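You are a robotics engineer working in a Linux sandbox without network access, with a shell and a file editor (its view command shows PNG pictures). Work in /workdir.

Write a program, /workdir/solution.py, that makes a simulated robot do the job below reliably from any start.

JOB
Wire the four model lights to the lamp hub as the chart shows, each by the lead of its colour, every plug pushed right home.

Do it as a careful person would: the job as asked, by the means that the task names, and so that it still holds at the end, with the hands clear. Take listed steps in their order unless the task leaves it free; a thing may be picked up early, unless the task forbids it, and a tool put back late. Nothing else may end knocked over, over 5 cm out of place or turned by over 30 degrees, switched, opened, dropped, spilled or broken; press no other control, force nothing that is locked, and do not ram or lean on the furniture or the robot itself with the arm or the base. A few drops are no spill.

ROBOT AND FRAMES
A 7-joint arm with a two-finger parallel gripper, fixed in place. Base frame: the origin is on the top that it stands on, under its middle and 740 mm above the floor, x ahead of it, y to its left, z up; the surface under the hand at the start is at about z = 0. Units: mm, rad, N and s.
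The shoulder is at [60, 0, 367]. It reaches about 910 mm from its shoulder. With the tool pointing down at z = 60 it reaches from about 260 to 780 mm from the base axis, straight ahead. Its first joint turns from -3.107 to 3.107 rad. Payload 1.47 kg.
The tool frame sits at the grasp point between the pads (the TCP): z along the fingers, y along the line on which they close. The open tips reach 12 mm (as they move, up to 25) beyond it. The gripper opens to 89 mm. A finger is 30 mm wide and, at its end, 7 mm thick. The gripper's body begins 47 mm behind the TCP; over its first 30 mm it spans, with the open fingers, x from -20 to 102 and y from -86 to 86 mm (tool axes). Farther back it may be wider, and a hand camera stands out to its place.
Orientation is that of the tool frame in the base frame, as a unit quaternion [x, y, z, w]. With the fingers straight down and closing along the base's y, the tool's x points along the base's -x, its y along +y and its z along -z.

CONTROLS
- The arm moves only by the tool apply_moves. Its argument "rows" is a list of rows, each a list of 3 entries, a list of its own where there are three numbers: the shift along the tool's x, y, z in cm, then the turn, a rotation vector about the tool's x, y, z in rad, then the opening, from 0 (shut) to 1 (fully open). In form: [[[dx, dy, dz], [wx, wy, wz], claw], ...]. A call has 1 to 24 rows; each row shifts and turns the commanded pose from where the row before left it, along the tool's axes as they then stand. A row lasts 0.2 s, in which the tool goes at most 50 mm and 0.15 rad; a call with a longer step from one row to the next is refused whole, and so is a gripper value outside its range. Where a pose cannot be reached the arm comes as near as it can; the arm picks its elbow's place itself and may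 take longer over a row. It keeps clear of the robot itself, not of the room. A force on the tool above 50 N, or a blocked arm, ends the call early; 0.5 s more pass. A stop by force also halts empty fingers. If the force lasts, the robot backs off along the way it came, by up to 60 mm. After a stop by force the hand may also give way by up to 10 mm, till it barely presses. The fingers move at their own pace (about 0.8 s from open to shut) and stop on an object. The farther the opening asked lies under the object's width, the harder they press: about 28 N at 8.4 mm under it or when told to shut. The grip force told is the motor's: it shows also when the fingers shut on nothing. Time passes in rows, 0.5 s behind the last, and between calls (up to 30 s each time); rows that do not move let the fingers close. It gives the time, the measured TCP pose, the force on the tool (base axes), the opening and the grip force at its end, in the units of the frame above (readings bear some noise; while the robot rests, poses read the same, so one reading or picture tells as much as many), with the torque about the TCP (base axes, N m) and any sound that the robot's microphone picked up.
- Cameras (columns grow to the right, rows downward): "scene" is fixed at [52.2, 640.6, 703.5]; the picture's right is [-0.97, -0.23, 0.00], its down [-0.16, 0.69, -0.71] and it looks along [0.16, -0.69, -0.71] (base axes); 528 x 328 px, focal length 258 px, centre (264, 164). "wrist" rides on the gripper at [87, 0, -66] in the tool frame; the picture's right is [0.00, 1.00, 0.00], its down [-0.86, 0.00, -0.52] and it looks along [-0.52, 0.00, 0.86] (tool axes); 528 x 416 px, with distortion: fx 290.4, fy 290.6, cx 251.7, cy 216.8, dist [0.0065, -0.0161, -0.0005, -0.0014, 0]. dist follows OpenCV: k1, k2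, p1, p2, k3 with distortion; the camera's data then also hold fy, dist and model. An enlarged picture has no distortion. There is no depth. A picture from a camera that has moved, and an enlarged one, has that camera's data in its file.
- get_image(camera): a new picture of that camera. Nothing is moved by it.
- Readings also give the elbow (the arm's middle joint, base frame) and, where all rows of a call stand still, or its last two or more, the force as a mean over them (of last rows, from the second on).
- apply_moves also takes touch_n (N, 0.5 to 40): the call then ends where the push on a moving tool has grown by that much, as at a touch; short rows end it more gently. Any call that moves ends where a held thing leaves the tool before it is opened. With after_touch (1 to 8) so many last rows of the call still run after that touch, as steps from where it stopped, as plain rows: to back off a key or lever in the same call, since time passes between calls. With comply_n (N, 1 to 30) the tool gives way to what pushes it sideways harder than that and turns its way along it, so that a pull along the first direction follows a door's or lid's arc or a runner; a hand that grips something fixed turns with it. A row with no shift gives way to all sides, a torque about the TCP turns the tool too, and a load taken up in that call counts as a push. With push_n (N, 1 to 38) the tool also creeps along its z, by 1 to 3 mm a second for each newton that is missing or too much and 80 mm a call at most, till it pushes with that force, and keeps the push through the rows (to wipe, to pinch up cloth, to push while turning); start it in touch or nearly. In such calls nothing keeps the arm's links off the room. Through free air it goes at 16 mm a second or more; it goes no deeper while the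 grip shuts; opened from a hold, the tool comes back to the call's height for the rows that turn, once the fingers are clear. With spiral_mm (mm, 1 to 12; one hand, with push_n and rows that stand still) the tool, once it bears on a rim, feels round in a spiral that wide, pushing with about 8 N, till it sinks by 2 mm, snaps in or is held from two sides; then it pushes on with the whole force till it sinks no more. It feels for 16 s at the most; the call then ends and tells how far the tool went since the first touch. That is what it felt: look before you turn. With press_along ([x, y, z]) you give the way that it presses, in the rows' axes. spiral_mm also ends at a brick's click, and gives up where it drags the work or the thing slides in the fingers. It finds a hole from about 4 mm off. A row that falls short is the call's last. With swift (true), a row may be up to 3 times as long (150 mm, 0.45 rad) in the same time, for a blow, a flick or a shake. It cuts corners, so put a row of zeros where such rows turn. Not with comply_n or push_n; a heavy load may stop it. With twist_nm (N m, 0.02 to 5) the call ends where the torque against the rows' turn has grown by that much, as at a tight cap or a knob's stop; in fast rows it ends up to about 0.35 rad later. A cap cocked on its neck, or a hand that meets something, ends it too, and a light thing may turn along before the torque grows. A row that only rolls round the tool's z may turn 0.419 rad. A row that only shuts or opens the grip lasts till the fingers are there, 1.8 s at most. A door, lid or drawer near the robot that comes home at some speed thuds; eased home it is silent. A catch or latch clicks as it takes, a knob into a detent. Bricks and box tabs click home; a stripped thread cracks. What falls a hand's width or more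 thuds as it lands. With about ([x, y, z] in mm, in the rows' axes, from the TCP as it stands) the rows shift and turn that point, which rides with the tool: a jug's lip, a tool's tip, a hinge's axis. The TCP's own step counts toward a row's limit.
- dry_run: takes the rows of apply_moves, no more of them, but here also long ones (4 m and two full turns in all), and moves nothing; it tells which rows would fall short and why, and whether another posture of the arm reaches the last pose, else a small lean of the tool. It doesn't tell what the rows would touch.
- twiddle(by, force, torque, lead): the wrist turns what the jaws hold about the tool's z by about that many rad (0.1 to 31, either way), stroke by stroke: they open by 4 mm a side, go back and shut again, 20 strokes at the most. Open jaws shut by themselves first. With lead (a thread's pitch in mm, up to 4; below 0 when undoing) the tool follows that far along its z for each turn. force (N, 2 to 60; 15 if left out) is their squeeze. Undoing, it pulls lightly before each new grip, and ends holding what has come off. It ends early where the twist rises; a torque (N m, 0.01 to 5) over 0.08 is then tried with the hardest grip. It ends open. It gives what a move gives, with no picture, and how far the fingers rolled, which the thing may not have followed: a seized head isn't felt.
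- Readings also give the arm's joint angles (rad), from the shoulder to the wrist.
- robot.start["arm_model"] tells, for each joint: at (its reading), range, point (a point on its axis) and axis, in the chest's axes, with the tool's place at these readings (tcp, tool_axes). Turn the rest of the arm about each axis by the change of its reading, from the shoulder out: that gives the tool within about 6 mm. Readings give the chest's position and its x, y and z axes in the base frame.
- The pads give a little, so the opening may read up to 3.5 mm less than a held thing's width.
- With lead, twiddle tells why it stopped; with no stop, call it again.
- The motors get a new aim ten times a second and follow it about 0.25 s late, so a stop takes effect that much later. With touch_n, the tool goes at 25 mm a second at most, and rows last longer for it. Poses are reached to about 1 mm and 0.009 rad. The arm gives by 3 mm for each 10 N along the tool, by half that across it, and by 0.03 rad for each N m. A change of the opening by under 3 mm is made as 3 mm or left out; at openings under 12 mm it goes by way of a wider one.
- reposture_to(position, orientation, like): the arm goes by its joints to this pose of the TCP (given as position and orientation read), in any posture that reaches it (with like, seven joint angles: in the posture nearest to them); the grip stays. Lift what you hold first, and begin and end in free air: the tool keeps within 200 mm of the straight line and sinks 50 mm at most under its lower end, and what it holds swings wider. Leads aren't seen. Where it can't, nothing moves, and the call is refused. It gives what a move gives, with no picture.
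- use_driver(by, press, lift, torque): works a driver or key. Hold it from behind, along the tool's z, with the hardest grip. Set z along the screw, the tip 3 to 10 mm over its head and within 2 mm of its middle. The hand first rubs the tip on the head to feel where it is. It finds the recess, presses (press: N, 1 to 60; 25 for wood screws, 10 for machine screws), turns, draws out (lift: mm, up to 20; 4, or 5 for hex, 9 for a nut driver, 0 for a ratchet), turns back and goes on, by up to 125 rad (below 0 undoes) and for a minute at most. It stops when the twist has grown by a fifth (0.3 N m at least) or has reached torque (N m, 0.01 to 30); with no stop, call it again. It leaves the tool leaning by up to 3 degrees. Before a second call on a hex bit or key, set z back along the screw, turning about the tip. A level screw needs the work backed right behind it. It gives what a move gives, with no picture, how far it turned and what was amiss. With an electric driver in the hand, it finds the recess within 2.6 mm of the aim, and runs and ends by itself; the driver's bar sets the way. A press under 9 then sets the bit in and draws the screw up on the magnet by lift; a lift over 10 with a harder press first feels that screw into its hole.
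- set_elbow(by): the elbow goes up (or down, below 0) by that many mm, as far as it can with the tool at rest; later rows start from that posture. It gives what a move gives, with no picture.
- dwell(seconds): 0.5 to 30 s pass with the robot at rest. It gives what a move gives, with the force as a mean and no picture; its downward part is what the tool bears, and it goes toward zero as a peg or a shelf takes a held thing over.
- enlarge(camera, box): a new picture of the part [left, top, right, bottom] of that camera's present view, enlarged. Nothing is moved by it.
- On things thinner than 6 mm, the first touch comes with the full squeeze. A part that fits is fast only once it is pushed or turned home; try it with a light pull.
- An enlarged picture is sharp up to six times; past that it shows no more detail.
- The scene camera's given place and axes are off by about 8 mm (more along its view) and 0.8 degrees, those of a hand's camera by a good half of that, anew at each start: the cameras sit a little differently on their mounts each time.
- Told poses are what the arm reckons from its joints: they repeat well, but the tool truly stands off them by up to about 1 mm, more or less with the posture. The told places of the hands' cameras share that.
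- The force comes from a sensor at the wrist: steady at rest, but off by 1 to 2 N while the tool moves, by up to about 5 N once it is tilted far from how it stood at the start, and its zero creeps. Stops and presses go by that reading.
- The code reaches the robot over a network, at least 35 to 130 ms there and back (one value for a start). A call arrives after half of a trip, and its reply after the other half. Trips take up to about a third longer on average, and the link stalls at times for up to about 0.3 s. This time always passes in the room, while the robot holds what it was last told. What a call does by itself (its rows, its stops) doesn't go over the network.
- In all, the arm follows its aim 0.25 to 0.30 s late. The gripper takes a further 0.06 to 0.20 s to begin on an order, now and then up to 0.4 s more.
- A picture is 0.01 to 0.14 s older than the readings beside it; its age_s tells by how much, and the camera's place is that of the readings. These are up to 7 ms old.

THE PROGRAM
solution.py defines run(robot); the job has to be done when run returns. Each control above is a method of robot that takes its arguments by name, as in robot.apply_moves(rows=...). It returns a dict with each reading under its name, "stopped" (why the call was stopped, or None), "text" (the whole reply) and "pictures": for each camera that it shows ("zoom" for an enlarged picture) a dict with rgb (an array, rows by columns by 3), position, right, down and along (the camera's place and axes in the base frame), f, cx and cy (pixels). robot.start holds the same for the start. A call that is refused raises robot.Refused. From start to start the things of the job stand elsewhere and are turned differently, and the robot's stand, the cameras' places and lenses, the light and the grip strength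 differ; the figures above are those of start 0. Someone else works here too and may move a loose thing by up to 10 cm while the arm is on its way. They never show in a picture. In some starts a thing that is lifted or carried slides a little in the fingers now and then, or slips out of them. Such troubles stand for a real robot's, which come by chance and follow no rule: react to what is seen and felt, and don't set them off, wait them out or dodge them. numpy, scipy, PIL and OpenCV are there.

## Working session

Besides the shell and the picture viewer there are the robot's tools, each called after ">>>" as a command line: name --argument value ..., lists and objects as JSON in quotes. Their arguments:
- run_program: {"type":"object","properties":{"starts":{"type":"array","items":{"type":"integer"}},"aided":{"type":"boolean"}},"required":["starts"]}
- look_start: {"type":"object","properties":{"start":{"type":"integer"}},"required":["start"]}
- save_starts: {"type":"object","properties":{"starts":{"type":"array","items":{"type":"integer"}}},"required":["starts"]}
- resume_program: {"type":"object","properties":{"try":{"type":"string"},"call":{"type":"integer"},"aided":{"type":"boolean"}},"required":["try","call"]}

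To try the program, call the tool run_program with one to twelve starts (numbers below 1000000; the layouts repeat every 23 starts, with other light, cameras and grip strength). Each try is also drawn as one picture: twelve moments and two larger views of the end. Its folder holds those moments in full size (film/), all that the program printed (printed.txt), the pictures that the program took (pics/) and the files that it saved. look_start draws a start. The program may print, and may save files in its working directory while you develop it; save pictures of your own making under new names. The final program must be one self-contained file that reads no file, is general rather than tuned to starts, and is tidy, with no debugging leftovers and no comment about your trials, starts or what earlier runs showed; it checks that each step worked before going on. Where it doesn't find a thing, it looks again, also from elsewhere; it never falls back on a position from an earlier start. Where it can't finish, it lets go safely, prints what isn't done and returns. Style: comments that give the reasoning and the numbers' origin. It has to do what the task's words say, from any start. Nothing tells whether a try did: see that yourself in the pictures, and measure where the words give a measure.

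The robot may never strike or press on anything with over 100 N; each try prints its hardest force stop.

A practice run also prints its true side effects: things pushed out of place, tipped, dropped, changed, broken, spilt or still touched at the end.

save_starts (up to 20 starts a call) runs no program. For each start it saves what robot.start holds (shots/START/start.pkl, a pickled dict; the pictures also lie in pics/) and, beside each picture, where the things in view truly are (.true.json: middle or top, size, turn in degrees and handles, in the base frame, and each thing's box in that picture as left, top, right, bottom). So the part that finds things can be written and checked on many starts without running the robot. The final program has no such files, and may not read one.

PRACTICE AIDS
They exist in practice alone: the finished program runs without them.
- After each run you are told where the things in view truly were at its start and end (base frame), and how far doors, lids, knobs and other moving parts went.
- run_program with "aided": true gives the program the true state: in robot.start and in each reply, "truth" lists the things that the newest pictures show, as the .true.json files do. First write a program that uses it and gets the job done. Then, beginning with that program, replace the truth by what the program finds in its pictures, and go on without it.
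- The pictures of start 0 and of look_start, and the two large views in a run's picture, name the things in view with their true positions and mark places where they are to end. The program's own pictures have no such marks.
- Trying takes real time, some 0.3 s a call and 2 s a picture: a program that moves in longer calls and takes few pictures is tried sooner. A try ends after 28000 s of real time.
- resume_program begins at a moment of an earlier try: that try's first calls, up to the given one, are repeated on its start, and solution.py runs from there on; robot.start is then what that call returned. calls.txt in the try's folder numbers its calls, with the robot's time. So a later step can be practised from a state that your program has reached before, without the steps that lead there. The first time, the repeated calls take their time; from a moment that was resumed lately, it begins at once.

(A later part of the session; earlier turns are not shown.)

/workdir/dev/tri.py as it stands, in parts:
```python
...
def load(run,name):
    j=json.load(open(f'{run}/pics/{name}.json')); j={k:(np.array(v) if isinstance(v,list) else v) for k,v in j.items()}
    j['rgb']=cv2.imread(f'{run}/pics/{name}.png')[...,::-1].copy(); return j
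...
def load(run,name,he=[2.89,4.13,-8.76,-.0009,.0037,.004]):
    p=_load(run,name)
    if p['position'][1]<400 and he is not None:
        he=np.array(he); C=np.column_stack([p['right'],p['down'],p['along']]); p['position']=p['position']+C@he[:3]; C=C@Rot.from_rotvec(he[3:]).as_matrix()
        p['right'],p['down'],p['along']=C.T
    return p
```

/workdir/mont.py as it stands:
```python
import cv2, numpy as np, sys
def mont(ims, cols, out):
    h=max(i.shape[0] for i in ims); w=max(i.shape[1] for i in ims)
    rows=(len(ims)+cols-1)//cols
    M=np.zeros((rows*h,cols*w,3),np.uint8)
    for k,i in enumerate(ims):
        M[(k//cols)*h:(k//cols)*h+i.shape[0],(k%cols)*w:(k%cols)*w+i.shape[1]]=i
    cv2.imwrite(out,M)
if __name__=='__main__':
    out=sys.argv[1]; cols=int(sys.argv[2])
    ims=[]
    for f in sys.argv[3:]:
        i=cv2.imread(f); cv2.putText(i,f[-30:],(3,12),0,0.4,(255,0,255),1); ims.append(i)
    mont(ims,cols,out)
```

>>> run_program --starts '[1,2,3,4,5,6,9,12,13,16,19,20]'

```text
start 1: the program ran to its end; ended at 11 s after 8 calls; force stops 0; side effects: none; picture: runs/011_start1/film.png
truly, at the start (base frame, mm): blue lead middle [319.0, 78.0, 2.0]; blue plug middle [452.0, 61.0, 7.0], turned 143.0 degrees; blue plug middle [430.0, 17.0, 7.0], turned 65.0 degrees; red lead middle [388.0, 193.0, 2.0]; red plug middle [522.0, 175.0, 7.0], turned -78.0 degrees; red plug middle [499.0, 132.0, 7.0], turned -104.0 degrees; yellow lead middle [776.0, 22.0, 2.0]; yellow plug middle [665.0, 78.0, 7.0], turned -155.0 degrees; yellow plug middle [645.0, 34.0, 7.0], turned 1.0 degrees; green lead middle [737.0, 146.0, 2.0]; green plug middle [607.0, 179.0, 7.0], turned 96.0 degrees; green plug middle [611.0, 131.0, 7.0], turned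 113.0 degrees
truly, at the end (base frame, mm): blue lead middle [319.0, 78.0, 2.0]; blue plug middle [452.0, 61.0, 7.0], turned 143.0 degrees; blue plug middle [430.0, 17.0, 7.0], turned 65.0 degrees; red lead middle [388.0, 193.0, 2.0]; red plug middle [522.0, 175.0, 7.0], turned -78.0 degrees; red plug middle [499.0, 132.0, 7.0], turned -104.0 degrees; yellow lead middle [776.0, 22.0, 2.0]; yellow plug middle [665.0, 78.0, 7.0], turned -155.0 degrees; yellow plug middle [645.0, 34.0, 7.0], turned 1.0 degrees; green lead middle [737.0, 146.0, 2.0]; green plug middle [607.0, 179.0, 7.0], turned 96.0 degrees; green plug middle [611.0, 131.0, 7.0], turned 113.0 degrees
go [363.2 125.9 420. ] err [-0.1 -0.4  0. ] 0.005 F [0.3, -0.3, 0.0] w 88.8 q [0.983, -0.588, -0.44, 2.251, -0.241, 1.433, -2.498] t 1.2 []
ik [ 0.62  0.01  0.    1.6  -0.49  1.76  1.98] 0.0
repost [471.9, 145.1, 498.5] [0.62, 0.009, 0.003, 1.595, -0.496, 1.766, 1.972] 7.0
ik [ 1.28  0.12  0.    1.46 -0.49  1.81  2.01] 0.0
repost [302.8, 389.3, 498.8] [1.187, 0.119, 0.101, 1.459, -0.499, 1.819, 2.012] 9.7

start 2: the program ran to its end; ended at 12 s after 8 calls; force stops 0; side effects: none; picture: runs/011_start2/film.png
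truly, at the start (base frame, mm): blue lead middle [402.0, 9.0, 2.0]; blue plug middle [537.0, 22.0, 7.0], turned 156.0 degrees; blue plug middle [525.0, -25.0, 7.0], turned 78.0 degrees; red lead middle [355.0, 81.0, 2.0]; red plug middle [485.0, 119.0, 7.0], turned 15.0 degrees; red plug middle [482.0, 71.0, 7.0], turned -93.0 degrees; yellow lead middle [727.0, -9.0, 2.0]; yellow plug middle [604.0, 32.0, 7.0], turned -151.0 degrees; yellow plug middle [596.0, -16.0, 7.0], turned 5.0 degrees; green lead middle [746.0, 154.0, 2.0]; green plug middle [613.0, 132.0, 7.0], turned -162.0 degrees; green plug middle [637.0, 89.0, 7.0], turned 106.0 degrees
truly, at the end (base frame, mm): blue lead middle [402.0, 9.0, 2.0]; blue plug middle [537.0, 22.0, 7.0], turned 156.0 degrees; blue plug middle [525.0, -25.0, 7.0], turned 78.0 degrees; red lead middle [355.0, 81.0, 2.0]; red plug middle [485.0, 119.0, 7.0], turned 15.0 degrees; red plug middle [482.0, 71.0, 7.0], turned -93.0 degrees; yellow lead middle [727.0, -9.0, 2.0]; yellow plug middle [604.0, 32.0, 7.0], turned -151.0 degrees; yellow plug middle [596.0, -16.0, 7.0], turned 5.0 degrees; green lead middle [746.0, 154.0, 2.0]; green plug middle [613.0, 132.0, 7.0], turned -162.0 degrees; green plug middle [637.0, 89.0, 7.0], turned 106.0 degrees
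go [461.2 269.7 420. ] err [ 0.1 -0.6 -0.5] 0.002 F [0.2, 0.1, -0.3] w 88.9 q [0.429, 0.01, 0.162, 1.765, -0.002, 1.365, -2.548] t 1.2 []
ik [ 0.62  0.01  0.    1.59 -0.49  1.77  1.98] 0.0
repost [471.8, 144.7, 498.6] [0.442, 0.009, 0.178, 1.595, -0.492, 1.765, 1.977] 7.2
ik [ 1.28  0.12  0.    1.46 -0.49  1.81  2.  ] 0.0
repost [303.8, 388.9, 498.5] [1.23, 0.112, 0.051, 1.47, -0.492, 1.805, 2.011] 11.0

start 3: the program ran to its end; ended at 11 s after 8 calls; force stops 0; side effects: none; picture: runs/011_start3/film.png
truly, at the start (base frame, mm): blue lead middle [246.0, 294.0, 4.0]; blue plug middle [338.0, 390.0, 7.0], turned 27.0 degrees; blue plug middle [357.0, 345.0, 7.0], turned 68.0 degrees; red lead middle [209.0, 197.0, 2.0]; red plug middle [254.0, 324.0, 7.0], turned 68.0 degrees; red plug middle [292.0, 293.0, 7.0], turned 55.0 degrees; yellow lead middle [501.0, 519.0, 2.0]; yellow plug middle [397.0, 433.0, 7.0], turned 15.0 degrees; yellow plug middle [439.0, 408.0, 7.0], turned 76.0 degrees; green lead middle [519.0, 574.0, 4.0]; green plug middle [388.0, 552.0, 7.0], turned 148.0 degrees; green plug middle [408.0, 508.0, 7.0], turned -169.0 degrees; wiring chart middle [621.0, 171.0, 133.0], turned -135.0 degrees
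truly, at the end (base frame, mm): blue lead middle [246.0, 294.0, 4.0]; blue plug middle [338.0, 390.0, 7.0], turned 27.0 degrees; blue plug middle [357.0, 345.0, 7.0], turned 68.0 degrees; red lead middle [209.0, 197.0, 2.0]; red plug middle [254.0, 324.0, 7.0], turned 68.0 degrees; red plug middle [292.0, 293.0, 7.0], turned 55.0 degrees; yellow lead middle [501.0, 519.0, 2.0]; yellow plug middle [397.0, 433.0, 7.0], turned 15.0 degrees; yellow plug middle [439.0, 408.0, 7.0], turned 76.0 degrees; green lead middle [519.0, 574.0, 4.0]; green plug middle [388.0, 552.0, 7.0], turned 148.0 degrees; green plug middle [408.0, 508.0, 7.0], turned -169.0 degrees
go [333.8 269.3 420. ] err [ 0.3 -0.6  0.2] 0.003 F [0.1, 0.2, 0.3] w 88.9 q [0.682, -0.325, 0.08, 2.101, 0.024, 1.363, -2.388] t 1.4 []
ik [ 0.62  0.01  0.    1.6  -0.49  1.77  1.98] 0.0
repost [472.0, 144.6, 498.9] [0.494, 0.007, 0.127, 1.597, -0.496, 1.765, 1.977] 7.1
ik [ 1.28  0.12  0.    1.46 -0.49  1.81  2.01] 0.0
repost [303.2, 389.7, 498.7] [1.225, 0.12, 0.059, 1.456, -0.494, 1.817, 2.011] 9.9

start 4: the program ran to its end; ended at 12 s after 8 calls; force stops 0; side effects: none; picture: runs/011_start4/film.png
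truly, at the start (base frame, mm): blue lead middle [271.0, -11.0, 2.0]; blue plug middle [393.0, 33.0, 7.0], turned 130.0 degrees; blue plug middle [401.0, -15.0, 7.0], turned -134.0 degrees; red lead middle [332.0, 58.0, 2.0]; red plug middle [448.0, 116.0, 7.0], turned 67.0 degrees; red plug middle [462.0, 70.0, 7.0], turned -86.0 degrees; yellow lead middle [697.0, -10.0, 2.0]; yellow plug middle [564.0, 10.0, 7.0], turned -71.0 degrees; yellow plug middle [573.0, -38.0, 7.0], turned 28.0 degrees; green lead middle [589.0, 43.0, 2.0]; green plug middle [498.0, 23.0, 7.0], turned 156.0 degrees; green plug middle [485.0, -24.0, 7.0], turned 89.0 degrees
truly, at the end (base frame, mm): blue lead middle [271.0, -11.0, 2.0]; blue plug middle [393.0, 33.0, 7.0], turned 130.0 degrees; blue plug middle [401.0, -15.0, 7.0], turned -134.0 degrees; red lead middle [332.0, 58.0, 2.0]; red plug middle [448.0, 116.0, 7.0], turned 67.0 degrees; red plug middle [462.0, 70.0, 7.0], turned -86.0 degrees; yellow lead middle [697.0, -10.0, 2.0]; yellow plug middle [564.0, 10.0, 7.0], turned -71.0 degrees; yellow plug middle [573.0, -38.0, 7.0], turned 28.0 degrees; green lead middle [589.0, 43.0, 2.0]; green plug middle [498.0, 23.0, 7.0], turned 156.0 degrees; green plug middle [485.0, -24.0, 7.0], turned 89.0 degrees
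go [368.9 335.4 420. ] err [-0.1 -0.9 -0.4] 0.000 F [0.1, 0.0, -0.3] w 88.8 q [0.719, -0.082, 0.101, 1.866, 0.009, 1.36, -2.323] t 1.2 []
ik [ 0.62  0.01  0.    1.59 -0.49  1.77  1.98] 0.0
repost [471.7, 144.6, 498.7] [0.503, 0.007, 0.117, 1.597, -0.492, 1.765, 1.972] 6.8
ik [ 1.28  0.12  0.    1.46 -0.49  1.81  2.01] 0.0
repost [304.8, 388.4, 498.6] [1.138, 0.12, 0.15, 1.457, -0.501, 1.82, 2.016] 10.4

start 5: the program ran to its end; ended at 11 s after 8 calls; force stops 0; side effects: none; picture: runs/011_start5/film.png
truly, at the start (base frame, mm): blue lead middle [247.0, 49.0, 2.0]; blue plug middle [375.0, 6.0, 7.0], turned -29.0 degrees; blue plug middle [345.0, -32.0, 7.0], turned -16.0 degrees; red lead middle [335.0, -10.0, 4.0]; red plug middle [441.0, 62.0, 7.0], turned 33.0 degrees; red plug middle [461.0, 18.0, 7.0], turned 43.0 degrees; yellow lead middle [677.0, -16.0, 2.0]; yellow plug middle [545.0, 11.0, 7.0], turned 178.0 degrees; yellow plug middle [552.0, -38.0, 7.0], turned 26.0 degrees; green lead middle [687.0, 125.0, 2.0]; green plug middle [553.0, 109.0, 7.0], turned 117.0 degrees; green plug middle [575.0, 65.0, 7.0], turned 135.0 degrees
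truly, at the end (base frame, mm): blue lead middle [247.0, 49.0, 2.0]; blue plug middle [375.0, 6.0, 7.0], turned -29.0 degrees; blue plug middle [345.0, -32.0, 7.0], turned -16.0 degrees; red lead middle [335.0, -10.0, 4.0]; red plug middle [441.0, 62.0, 7.0], turned 33.0 degrees; red plug middle [461.0, 18.0, 7.0], turned 43.0 degrees; yellow lead middle [677.0, -16.0, 2.0]; yellow plug middle [545.0, 11.0, 7.0], turned 178.0 degrees; yellow plug middle [552.0, -38.0, 7.0], turned 26.0 degrees; green lead middle [687.0, 125.0, 2.0]; green plug middle [553.0, 109.0, 7.0], turned 117.0 degrees; green plug middle [575.0, 65.0, 7.0], turned 135.0 degrees
go [323.9 332.1 420. ] err [-0.5 -0.1  0.3] 0.000 F [0.1, -0.1, -0.1] w 88.9 q [0.78, -0.19, 0.108, 1.976, 0.021, 1.354, -2.258] t 1.2 []
ik [ 0.62  0.01  0.    1.59 -0.49  1.77  1.98] 0.0
repost [471.7, 144.7, 498.7] [0.429, 0.01, 0.194, 1.592, -0.496, 1.772, 1.974] 6.8
ik [ 1.28  0.12  0.    1.46 -0.49  1.81  2.  ] 0.0
repost [303.1, 389.8, 498.8] [1.19, 0.119, 0.098, 1.459, -0.497, 1.815, 2.011] 9.9

start 6: the program ran to its end; ended at 9 s after 8 calls; force stops 0; side effects: none; picture: runs/011_start6/film.png
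truly, at the start (base frame, mm): blue lead middle [271.0, 24.0, 2.0]; blue plug middle [385.0, 78.0, 7.0], turned 141.0 degrees; blue plug middle [402.0, 33.0, 7.0], turned -86.0 degrees; red lead middle [361.0, 116.0, 2.0]; red plug middle [481.0, 177.0, 7.0], turned 25.0 degrees; red plug middle [488.0, 129.0, 7.0], turned -82.0 degrees; yellow lead middle [698.0, 70.0, 3.0]; yellow plug middle [564.0, 71.0, 7.0], turned 149.0 degrees; yellow plug middle [578.0, 24.0, 7.0], turned 58.0 degrees; green lead middle [731.0, 135.0, 3.0]; green plug middle [604.0, 184.0, 7.0], turned 39.0 degrees; green plug middle [604.0, 135.0, 7.0], turned -128.0 degrees; wiring chart middle [432.0, -251.0, 133.0], turned -178.0 degrees
truly, at the end (base frame, mm): blue lead middle [271.0, 24.0, 2.0]; blue plug middle [385.0, 78.0, 7.0], turned 141.0 degrees; blue plug middle [402.0, 33.0, 7.0], turned -86.0 degrees; red lead middle [361.0, 116.0, 2.0]; red plug middle [481.0, 177.0, 7.0], turned 25.0 degrees; red plug middle [488.0, 129.0, 7.0], turned -82.0 degrees; yellow lead middle [698.0, 70.0, 3.0]; yellow plug middle [564.0, 71.0, 7.0], turned 149.0 degrees; yellow plug middle [578.0, 24.0, 7.0], turned 58.0 degrees; green lead middle [731.0, 135.0, 3.0]; green plug middle [604.0, 184.0, 7.0], turned 39.0 degrees; green plug middle [604.0, 135.0, 7.0], turned -128.0 degrees
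go [ 364.  -221.6  420. ] err [-0.7  0.8 -0.2] 0.003 F [-0.4, 0.4, 0.0] w 88.7 q [-0.918, -0.363, 0.241, 2.124, 0.086, 1.374, 2.429] t 1.2 []
ik [ 0.62  0.01  0.    1.59 -0.49  1.77  1.98] 0.0
repost [472.0, 145.1, 498.3] [0.454, 0.01, 0.169, 1.595, -0.497, 1.766, 1.979] 3.8
ik [ 1.28  0.12  0.    1.46 -0.49  1.81  2.  ] 0.0
repost [304.5, 388.5, 498.6] [1.229, 0.117, 0.051, 1.461, -0.49, 1.813, 2.009] 7.6

start 9: the program ran to its end; ended at 9 s after 8 calls; force stops 0; side effects: none; picture: runs/011_start9/film.png
truly, at the start (base frame, mm): blue lead middle [384.0, 35.0, 2.0]; blue plug middle [517.0, 19.0, 7.0], turned 149.0 degrees; blue plug middle [496.0, -25.0, 7.0], turned -15.0 degrees; red lead middle [297.0, 0.0, 3.0]; red plug middle [408.0, 77.0, 7.0], turned -155.0 degrees; red plug middle [420.0, 30.0, 7.0], turned -156.0 degrees; yellow lead middle [753.0, -44.0, 2.0]; yellow plug middle [620.0, -23.0, 7.0], turned -179.0 degrees; yellow plug middle [629.0, -71.0, 7.0], turned 29.0 degrees; green lead middle [717.0, 32.0, 2.0]; green plug middle [589.0, 76.0, 7.0], turned 91.0 degrees; green plug middle [590.0, 27.0, 7.0], turned 109.0 degrees; wiring chart middle [577.0, -365.0, 133.0], turned 179.0 degrees
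truly, at the end (base frame, mm): blue lead middle [384.0, 35.0, 2.0]; blue plug middle [517.0, 19.0, 7.0], turned 149.0 degrees; blue plug middle [496.0, -25.0, 7.0], turned -15.0 degrees; red lead middle [297.0, 0.0, 3.0]; red plug middle [408.0, 77.0, 7.0], turned -155.0 degrees; red plug middle [420.0, 30.0, 7.0], turned -156.0 degrees; yellow plug middle [620.0, -23.0, 7.0], turned -179.0 degrees; green lead middle [717.0, 32.0, 2.0]; green plug middle [589.0, 76.0, 7.0], turned 91.0 degrees; green plug middle [590.0, 27.0, 7.0], turned 109.0 degrees
go [ 335.4 -210.8  420. ] err [0.  0.5 0.3] 0.000 F [0.1, -0.1, 0.2] w 88.7 q [-0.881, -0.463, 0.18, 2.206, 0.082, 1.389, 2.407] t 1.2 []
ik [ 0.62  0.01  0.    1.6  -0.49  1.76  1.98] 0.0
repost [471.7, 145.1, 498.1] [0.48, 0.01, 0.145, 1.593, -0.497, 1.768, 1.981] 3.7
ik [ 1.28  0.12  0.    1.46 -0.49  1.81  2.01] 0.0
repost [304.9, 388.4, 498.6] [1.232, 0.117, 0.045, 1.463, -0.492, 1.812, 2.005] 7.5

start 12: the program ran to its end; ended at 11 s after 8 calls; force stops 0; side effects: none; picture: runs/011_start12/film.png
truly, at the start (base frame, mm): blue lead middle [419.0, 72.0, 2.0]; blue plug middle [552.0, 92.0, 7.0], turned 159.0 degrees; blue plug middle [543.0, 44.0, 7.0], turned 80.0 degrees; red lead middle [358.0, 166.0, 2.0]; red plug middle [492.0, 181.0, 7.0], turned 4.0 degrees; red plug middle [481.0, 133.0, 7.0], turned -103.0 degrees; yellow lead middle [778.0, 53.0, 2.0]; yellow plug middle [648.0, 88.0, 7.0], turned 174.0 degrees; yellow plug middle [652.0, 40.0, 7.0], turned 23.0 degrees; green lead middle [689.0, 112.0, 3.0]; green plug middle [576.0, 184.0, 7.0], turned 92.0 degrees; green plug middle [565.0, 137.0, 7.0], turned -102.0 degrees
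truly, at the end (base frame, mm): blue lead middle [419.0, 72.0, 2.0]; blue plug middle [552.0, 92.0, 7.0], turned 159.0 degrees; blue plug middle [543.0, 44.0, 7.0], turned 80.0 degrees; red lead middle [358.0, 166.0, 2.0]; red plug middle [492.0, 181.0, 7.0], turned 4.0 degrees; red plug middle [481.0, 133.0, 7.0], turned -103.0 degrees; yellow lead middle [778.0, 53.0, 2.0]; yellow plug middle [648.0, 88.0, 7.0], turned 174.0 degrees; yellow plug middle [652.0, 40.0, 7.0], turned 23.0 degrees; green lead middle [689.0, 112.0, 3.0]; green plug middle [576.0, 184.0, 7.0], turned 92.0 degrees; green plug middle [565.0, 137.0, 7.0], turned -102.0 degrees
go [311.1 285.1 420. ] err [ 0.  -0.5  0.2] 0.002 F [-0.1, -0.3, -0.5] w 88.9 q [0.742, -0.34, 0.089, 2.115, 0.03, 1.365, -2.32] t 1.4 []
ik [ 0.62  0.01  0.    1.59 -0.49  1.77  1.98] 0.0
repost [472.3, 144.5, 498.5] [0.508, 0.007, 0.11, 1.599, -0.492, 1.761, 1.976] 7.0
ik [ 1.28  0.12  0.    1.46 -0.49  1.81  2.  ] 0.0
repost [303.1, 390.5, 498.4] [1.218, 0.124, 0.066, 1.452, -0.492, 1.819, 2.012] 9.7

start 13: the program ran to its end; ended at 9 s after 8 calls; force stops 0; side effects: none; picture: runs/011_start13/film.png
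truly, at the start (base frame, mm): blue lead middle [355.0, 37.0, 2.0]; blue plug middle [489.0, 21.0, 7.0], turned 144.0 degrees; blue plug middle [468.0, -23.0, 7.0], turned 65.0 degrees; red lead middle [347.0, 114.0, 2.0]; red plug middle [482.0, 122.0, 7.0], turned 1.0 degrees; red plug middle [469.0, 75.0, 7.0], turned -106.0 degrees; yellow lead middle [785.0, -7.0, 2.0]; yellow plug middle [654.0, 27.0, 7.0], turned 175.0 degrees; yellow plug middle [658.0, -22.0, 7.0], turned 23.0 degrees; green lead middle [703.0, 82.0, 2.0]; green plug middle [571.0, 108.0, 7.0], turned 99.0 degrees; green plug middle [578.0, 60.0, 7.0], turned 117.0 degrees; wiring chart middle [574.0, -311.0, 133.0], turned 178.0 degrees
truly, at the end (base frame, mm): blue lead middle [355.0, 37.0, 2.0]; blue plug middle [489.0, 21.0, 7.0], turned 144.0 degrees; blue plug middle [468.0, -23.0, 7.0], turned 65.0 degrees; red lead middle [347.0, 114.0, 2.0]; red plug middle [482.0, 122.0, 7.0], turned 1.0 degrees; red plug middle [469.0, 75.0, 7.0], turned -106.0 degrees; yellow lead middle [785.0, -7.0, 2.0]; yellow plug middle [654.0, 27.0, 7.0], turned 175.0 degrees; yellow plug middle [658.0, -22.0, 7.0], turned 23.0 degrees; green lead middle [703.0, 82.0, 2.0]; green plug middle [571.0, 108.0, 7.0], turned 99.0 degrees; green plug middle [578.0, 60.0, 7.0], turned 117.0 degrees
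go [457.6 -70.2 420. ] err [-0.4 -0.1  0.3] 0.003 F [0.1, -0.2, -0.3] w 88.8 q [-1.73, -0.859, 1.04, 1.986, 0.716, 1.656, 2.328] t 1.2 []
ik [ 0.62  0.01  0.    1.6  -0.49  1.77  1.98] 0.0
repost [472.0, 144.8, 498.9] [0.482, 0.014, 0.141, 1.588, -0.496, 1.772, 1.977] 4.6
ik [ 1.28  0.12  0.    1.46 -0.49  1.81  2.01] 0.0
repost [303.8, 390.1, 498.3] [1.251, 0.124, 0.03, 1.454, -0.49, 1.815, 2.009] 7.4

start 16: the program ran to its end; ended at 11 s after 8 calls; force stops 0; side effects: none; picture: runs/011_start16/film.png
truly, at the start (base frame, mm): blue lead middle [222.0, 245.0, 2.0]; blue plug middle [314.0, 344.0, 7.0], turned -162.0 degrees; blue plug middle [337.0, 301.0, 7.0], turned 119.0 degrees; red lead middle [231.0, 355.0, 2.0]; red plug middle [284.0, 479.0, 7.0], turned 65.0 degrees; red plug middle [320.0, 446.0, 7.0], turned -43.0 degrees; yellow lead middle [550.0, 533.0, 2.0]; yellow plug middle [439.0, 465.0, 7.0], turned -102.0 degrees; yellow plug middle [472.0, 428.0, 7.0], turned 56.0 degrees; green lead middle [441.0, 622.0, 2.0]; green plug middle [334.0, 540.0, 7.0], turned 148.0 degrees; green plug middle [375.0, 514.0, 7.0], turned 165.0 degrees
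truly, at the end (base frame, mm): blue lead middle [222.0, 245.0, 2.0]; blue plug middle [314.0, 344.0, 7.0], turned -162.0 degrees; blue plug middle [337.0, 301.0, 7.0], turned 119.0 degrees; red lead middle [231.0, 355.0, 2.0]; red plug middle [284.0, 479.0, 7.0], turned 65.0 degrees; red plug middle [320.0, 446.0, 7.0], turned -43.0 degrees; yellow lead middle [550.0, 533.0, 2.0]; yellow plug middle [439.0, 465.0, 7.0], turned -102.0 degrees; yellow plug middle [472.0, 428.0, 7.0], turned 56.0 degrees; green lead middle [441.0, 622.0, 2.0]; green plug middle [334.0, 540.0, 7.0], turned 148.0 degrees; green plug middle [375.0, 514.0, 7.0], turned 165.0 degrees
go [130.3 358.  420. ] err [-0.1 -0.7 -0.3] 0.003 F [0.0, 0.0, -0.6] w 88.7 q [1.248, -0.394, 0.106, 2.159, 0.042, 1.374, -1.805] t 1.4 []
ik [ 0.62  0.01  0.    1.59 -0.49  1.77  1.98] 0.0
repost [472.3, 144.3, 498.3] [0.562, 0.009, 0.056, 1.593, -0.49, 1.765, 1.977] 6.3
ik [ 1.28  0.12  0.    1.46 -0.49  1.81  2.  ] 0.0
repost [305.1, 388.7, 498.2] [1.234, 0.12, 0.044, 1.459, -0.492, 1.813, 2.007] 9.7

start 19: the program ran to its end; ended at 10 s after 8 calls; force stops 0; side effects: none; picture: runs/011_start19/film.png
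truly, at the start (base frame, mm): blue lead middle [254.0, 274.0, 2.0]; blue plug middle [340.0, 378.0, 7.0], turned -159.0 degrees; blue plug middle [365.0, 336.0, 7.0], turned 122.0 degrees; red lead middle [164.0, 309.0, 2.0]; red plug middle [231.0, 427.0, 7.0], turned 58.0 degrees; red plug middle [263.0, 390.0, 7.0], turned -49.0 degrees; yellow lead middle [510.0, 501.0, 2.0]; yellow plug middle [392.0, 436.0, 7.0], turned -142.0 degrees; yellow plug middle [428.0, 404.0, 7.0], turned 66.0 degrees; green lead middle [458.0, 615.0, 2.0]; green plug middle [348.0, 537.0, 7.0], turned 146.0 degrees; green plug middle [388.0, 509.0, 7.0], turned 163.0 degrees; wiring chart middle [595.0, 160.0, 133.0], turned -136.0 degrees
truly, at the end (base frame, mm): blue lead middle [254.0, 274.0, 2.0]; blue plug middle [340.0, 378.0, 7.0], turned -159.0 degrees; blue plug middle [365.0, 336.0, 7.0], turned 122.0 degrees; red lead middle [164.0, 309.0, 2.0]; red plug middle [231.0, 427.0, 7.0], turned 58.0 degrees; red plug middle [263.0, 390.0, 7.0], turned -49.0 degrees; yellow lead middle [510.0, 501.0, 2.0]; yellow plug middle [392.0, 436.0, 7.0], turned -142.0 degrees; yellow plug middle [428.0, 404.0, 7.0], turned 66.0 degrees; green lead middle [458.0, 615.0, 2.0]; green plug middle [348.0, 537.0, 7.0], turned 146.0 degrees; green plug middle [388.0, 509.0, 7.0], turned 163.0 degrees
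go [460.9  42.4 420. ] err [-0.5  0.1  0.5] 0.003 F [0.0, 0.0, -0.2] w 88.9 q [1.541, -0.724, -1.03, 2.002, -0.604, 1.566, -2.496] t 1.0 []
ik [ 0.62  0.01  0.    1.6  -0.49  1.77  1.98] 0.0
repost [471.5, 144.7, 498.4] [0.763, 0.009, -0.145, 1.593, -0.489, 1.766, 1.969] 6.8
ik [ 1.28  0.12  0.    1.46 -0.49  1.81  2.01] 0.0
repost [301.7, 390.1, 498.4] [1.253, 0.117, 0.035, 1.464, -0.494, 1.812, 2.011] 9.2

start 20: the program ran to its end; ended at 12 s after 8 calls; force stops 0; side effects: none; picture: runs/011_start20/film.png
truly, at the start (base frame, mm): blue lead middle [293.0, 288.0, 2.0]; blue plug middle [357.0, 407.0, 7.0], turned -148.0 degrees; blue plug middle [390.0, 370.0, 7.0], turned 134.0 degrees; red lead middle [116.0, 270.0, 2.0]; red plug middle [209.0, 368.0, 7.0], turned 44.0 degrees; red plug middle [231.0, 324.0, 7.0], turned -63.0 degrees; yellow lead middle [553.0, 521.0, 2.0]; yellow plug middle [429.0, 467.0, 7.0], turned -147.0 degrees; yellow plug middle [462.0, 431.0, 7.0], turned 61.0 degrees; green lead middle [502.0, 577.0, 2.0]; green plug middle [373.0, 539.0, 7.0], turned 126.0 degrees; green plug middle [401.0, 500.0, 7.0], turned 144.0 degrees; wiring chart middle [605.0, 165.0, 133.0], turned -133.0 degrees
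truly, at the end (base frame, mm): blue lead middle [293.0, 288.0, 2.0]; blue plug middle [357.0, 407.0, 7.0], turned -148.0 degrees; blue plug middle [390.0, 370.0, 7.0], turned 134.0 degrees; red lead middle [116.0, 270.0, 2.0]; red plug middle [209.0, 368.0, 7.0], turned 44.0 degrees; red plug middle [231.0, 324.0, 7.0], turned -63.0 degrees; yellow lead middle [553.0, 521.0, 2.0]; yellow plug middle [429.0, 467.0, 7.0], turned -147.0 degrees; yellow plug middle [462.0, 431.0, 7.0], turned 61.0 degrees; green lead middle [502.0, 577.0, 2.0]; green plug middle [373.0, 539.0, 7.0], turned 126.0 degrees; green plug middle [401.0, 500.0, 7.0], turned 144.0 degrees
go [489.8 214.  420. ] err [-1.1 -0.5 -0.3] 0.002 F [0.0, -0.3, 0.3] w 88.8 q [0.051, -0.005, 0.41, 1.78, 0.0, 1.363, -2.679] t 1.4 []
ik [ 0.62  0.01  0.    1.59 -0.49  1.77  1.98] 0.0
repost [471.7, 145.0, 498.9] [0.175, 0.01, 0.45, 1.593, -0.497, 1.768, 1.981] 7.4
ik [ 1.28  0.12  0.    1.46 -0.49  1.81  2.  ] 0.0
repost [303.3, 389.5, 498.7] [1.23, 0.117, 0.052, 1.459, -0.49, 1.812, 2.011] 10.7
```

```bash
cd /workdir; ls runs; ls runs/*_start20/pics
```

```text
002_start1
004_start0
005_start0
006_start0
007_start0
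008_start0
009_start0
010_start0
011_start1
011_start12
011_start13
011_start16
011_start19
011_start2
011_start20
011_start3
011_start4
011_start5
011_start6
011_start9
000_scene.json
000_scene.png
000_wrist.json
000_wrist.png
005_wrist.json
005_wrist.png
008_wrist.json
008_wrist.png
009_scene.json
009_scene.png
```

```bash
cd /workdir; mkdir -p src; cat > src/a_head.py <<'E'
"""Wire four model lights to the lamp hub as the chart shows.

The plugs lie flat and the sockets face up, so each plug has to be turned by
90 degrees in the hand's pitch: it is taken with the hand leaning far over
behind it, and stands upright once the hand leans the other way.  Where the
hand cannot lean over a plug as it lies, the plug is first taken from above,
set down in a better place, and the hand leans over with the fingers just
parted, so that the springy lead cannot swing it away.

Everything is found with the wrist camera, whose mounting error is fitted from
several views of the sockets.  Lengths are in mm, angles in rad, forces in N.
"""
import itertools

import cv2
import numpy as np
from scipy.optimize import least_squares, linear_sum_assignment
from scipy.spatial.transform import Rotation

UP = np.array([0.0, 0.0, 1.0])
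DEG = np.pi / 180

# The parts, as measured in enlarged pictures.
SOCKET_Z = 28.0          # top of the hub and of the lights' bases
SOCKET_RADIUS = 9.0      # the disc round each hole
PORT_PITCH = 40.0
LABEL_AHEAD = 28.0       # a light's label, in front of its socket
PLUG_HALF = 6.5          # the body is 13 mm square ...
BODY_LENGTH = 26.0       # ... and this long; a plug's origin is the middle of its front
EDGE_RADIUS = 2.0
PIN_LENGTH = 9.0
BOOT_LENGTH = 11.0
BOOT_RADII = (4.25, 2.5)
CORD_RADIUS = 1.6


class Trouble(Exception):
    """A step did not work; the caller tries again or gives up."""


def unit(v):
    return np.asarray(v, float) / np.linalg.norm(v)


def heading(angle):
    """Level unit vector(s) at that angle from the base's x."""
    angle = np.asarray(angle, float)
    return np.stack([np.cos(angle), np.sin(angle), np.zeros_like(angle)], -1)


def bearing(v):
    v = np.asarray(v, float)
    return np.arctan2(v[..., 1], v[..., 0])


def wrapped(angle):
    return (angle + np.pi) % (2 * np.pi) - np.pi


def at_height(point, z):
    return np.array([point[0], point[1], z], float)


E
cat > src/b_pic.py <<'E'
# --------------------------------------------------------------------------
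# Pictures
# --------------------------------------------------------------------------

class Picture:
    """A wrist picture with its camera's geometry.

    `mount` corrects the told pose of the camera (shift and rotation vector in
    the camera's own axes); `gains` make the grey table neutral.
    """

    def __init__(self, data, mount=np.zeros(6), gains=np.ones(3)):
        self.data = data
        self.rgb = (np.asarray(data["rgb"], np.float32) * gains).astype(np.float32)
        self.f = np.array([data["f"], data.get("fy", data["f"])], float)
        self.centre = np.array([data["cx"], data["cy"]], float)
        self.dist = np.array(data.get("dist", np.zeros(5)), float)
        self.remount(mount)

    def remount(self, mount):
        told = np.column_stack([self.data[k] for k in ("right", "down", "along")])
        self.eye = np.asarray(self.data["position"], float) + told @ mount[:3]
        self.axes = told @ Rotation.from_rotvec(mount[3:]).as_matrix()

    def project(self, points):
        d = (np.asarray(points, float) - self.eye) @ self.axes
        xy = d[..., :2] / np.maximum(d[..., 2:], 1e-3)
        xy = np.clip(xy, -2, 2)      # far outside the picture the lens model folds back
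        x, y = xy[..., 0], xy[..., 1]
        k1, k2, p1, p2, k3 = self.dist
        r = np.minimum(x * x + y * y, 2.0)
        radial = 1 + r * (k1 + r * (k2 + r * k3))
        xy = np.stack([x * radial + 2 * p1 * x * y + p2 * (r + 2 * x * x),
                       y * radial + 2 * p2 * x * y + p1 * (r + 2 * y * y)], -1)
        return self.centre + self.f * xy

    def rays(self, pixels):
        camera = np.array([[self.f[0], 0, self.centre[0]], [0, self.f[1], self.centre[1]], [0, 0, 1]])
        pixels = np.asarray(pixels, float)
        xy = cv2.undistortPoints(pixels.reshape(-1, 1, 2), camera, self.dist).reshape(pixels.shape)
        return np.concatenate([xy, np.ones_like(xy[..., :1])], -1) @ self.axes.T

    def on_plane(self, pixels, point, normal=UP):
        rays = self.rays(pixels)
        return self.eye + rays * ((point - self.eye) @ normal / (rays @ normal))[..., None]

    def scale(self, point):
        """Pixels per mm at that point."""
        return self.f[0] / ((np.asarray(point) - self.eye) @ self.axes[:, 2])

    def inside(self, pixels, margin=0):
        height, width = self.rgb.shape[:2]
        return ((pixels >= margin) & (pixels <= np.array([width, height]) - 1 - margin)).all(-1)

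    def sample(self, pixels, layer=None):
        """Values at a 2-D array of pixel places; zero outside the picture."""
        return cv2.remap(self.rgb if layer is None else layer, np.asarray(pixels, np.float32), None,
                         cv2.INTER_LINEAR)

    def flatten(self, grid, step, layer=None):
        """The picture as it lies on a grid of points, `step` apart."""
        layer = self.rgb if layer is None else layer
        shrink = self.scale(grid[grid.shape[0] // 2, grid.shape[1] // 2]) * step
        if shrink > 1.5:
            layer = cv2.GaussianBlur(layer, (0, 0), 0.4 * shrink)
        return self.sample(self.project(grid), layer)


def plane_grid(middle, half_width, half_height, step, right=(1, 0, 0), down=(0, 1, 0)):
    cols = np.arange(-round(half_width / step), round(half_width / step) + 1) * step
    rows = np.arange(-round(half_height / step), round(half_height / step) + 1) * step
    return middle + cols[None, :, None] * np.array(right) + rows[:, None, None] * np.array(down)


def grey_gains(rgb):
    """Channel gains that take the cast off the table, the commonest pale thing in an overview."""
    pixels = np.asarray(rgb, float).reshape(-1, 3)
    top = pixels.max(1)
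    pale = (np.ptp(pixels, axis=1) < 0.25 * top) & (top > 0.6 * np.median(top)) & (top < 250)
    tint = np.median(pixels[pale] / pixels[pale].mean(1, keepdims=True), 0)
    return 1 / tint


def hue_saturation_value(rgb):
    return cv2.split(cv2.cvtColor(rgb, cv2.COLOR_RGB2HSV))


def ring_mean(layer, inner, outer):
    """Mean of a layer over a ring (radii in pixels) round every pixel."""
    span = np.arange(-int(outer), int(outer) + 1)
    radius = np.hypot(*np.meshgrid(span, span))
    kernel = ((radius >= inner) & (radius <= outer)).astype(np.float32)
    return cv2.filter2D(layer.astype(np.float32), -1, kernel / kernel.sum())


def peaks(score, least, apart):
    """Row and column of the local maxima above `least`, the best first."""
    top = cv2.dilate(score, np.ones((2 * apart + 1, 2 * apart + 1), np.uint8))
    found = []
    for place in sorted(map(tuple, np.argwhere((score >= top) & (score > least))), key=lambda p: -score[p]):
        if all(np.hypot(place[0] - r, place[1] - c) > apart for r, c in found):
            found.append(place)
    return found


E
cat > dev/util.py <<'E'
import json,glob,sys,numpy as np,cv2,os
sys.path.insert(0,'/workdir')
from mont import mont
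def loadpic(path):
    path=path.rsplit('.',1)[0] if path.endswith(('.png','.json')) else path
    j=json.load(open(path+'.json')); j={k:(np.array(v) if isinstance(v,list) else v) for k,v in j.items()}
    j['rgb']=cv2.imread(path+'.png')[...,::-1].copy(); return j
def src(*names):
    g={}
    files=sorted(glob.glob('/workdir/src/*.py'))
    for f in files:
        if not names or os.path.basename(f)[0] in names[0]: exec(compile(open(f).read(),f,'exec'),g)
    return g
def bgr(rgb): return np.clip(rgb,0,255).astype(np.uint8)[...,::-1].copy()
np.set_printoptions(precision=2,suppress=True,linewidth=170)
E
cat > dev/t5.py <<'E'
from util import *
globals().update(src('ab'))
ims=[]
for s in (1,2,3,4,5,6,9,12,13,16,19,20):
    f=f'runs/011_start{s}/pics/'+('008' if s in(3,16,19,20) else '005')+'_wrist'
    d=loadpic(f); g=grey_gains(d['rgb']); p=Picture(d,gains=g)
    az=(45 if s in(3,16,19,20) else 0)*DEG
    G=plane_grid(heading(az)*500+heading(az+np.pi/2)*(-20)+UP*28,480,270,1.5,-heading(az),heading(az+np.pi/2))
    im=bgr(p.flatten(G,1.5)); cv2.putText(im,f'{s} {g.round(2)}',(5,15),0,.5,(255,0,255)); ims.append(im)
mont(ims,3,'v/a.png')
E
python3 dev/t5.py
```

```text
Traceback (most recent call last):
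  File "/workdir/dev/t5.py", line 6, in <module>
    d=loadpic(f); g=grey_gains(d['rgb']); p=Picture(d,gains=g)
  File "/workdir/dev/util.py", line 6, in loadpic
    j=json.load(open(path+'.json')); j={k:(np.array(v) if isinstance(v,list) else v) for k,v in j.items()}
                ~~~~^^^^^^^^^^^^^^
FileNotFoundError: [Errno 2] No such file or directory: 'runs/011_start6/pics/005_wrist.json'
```

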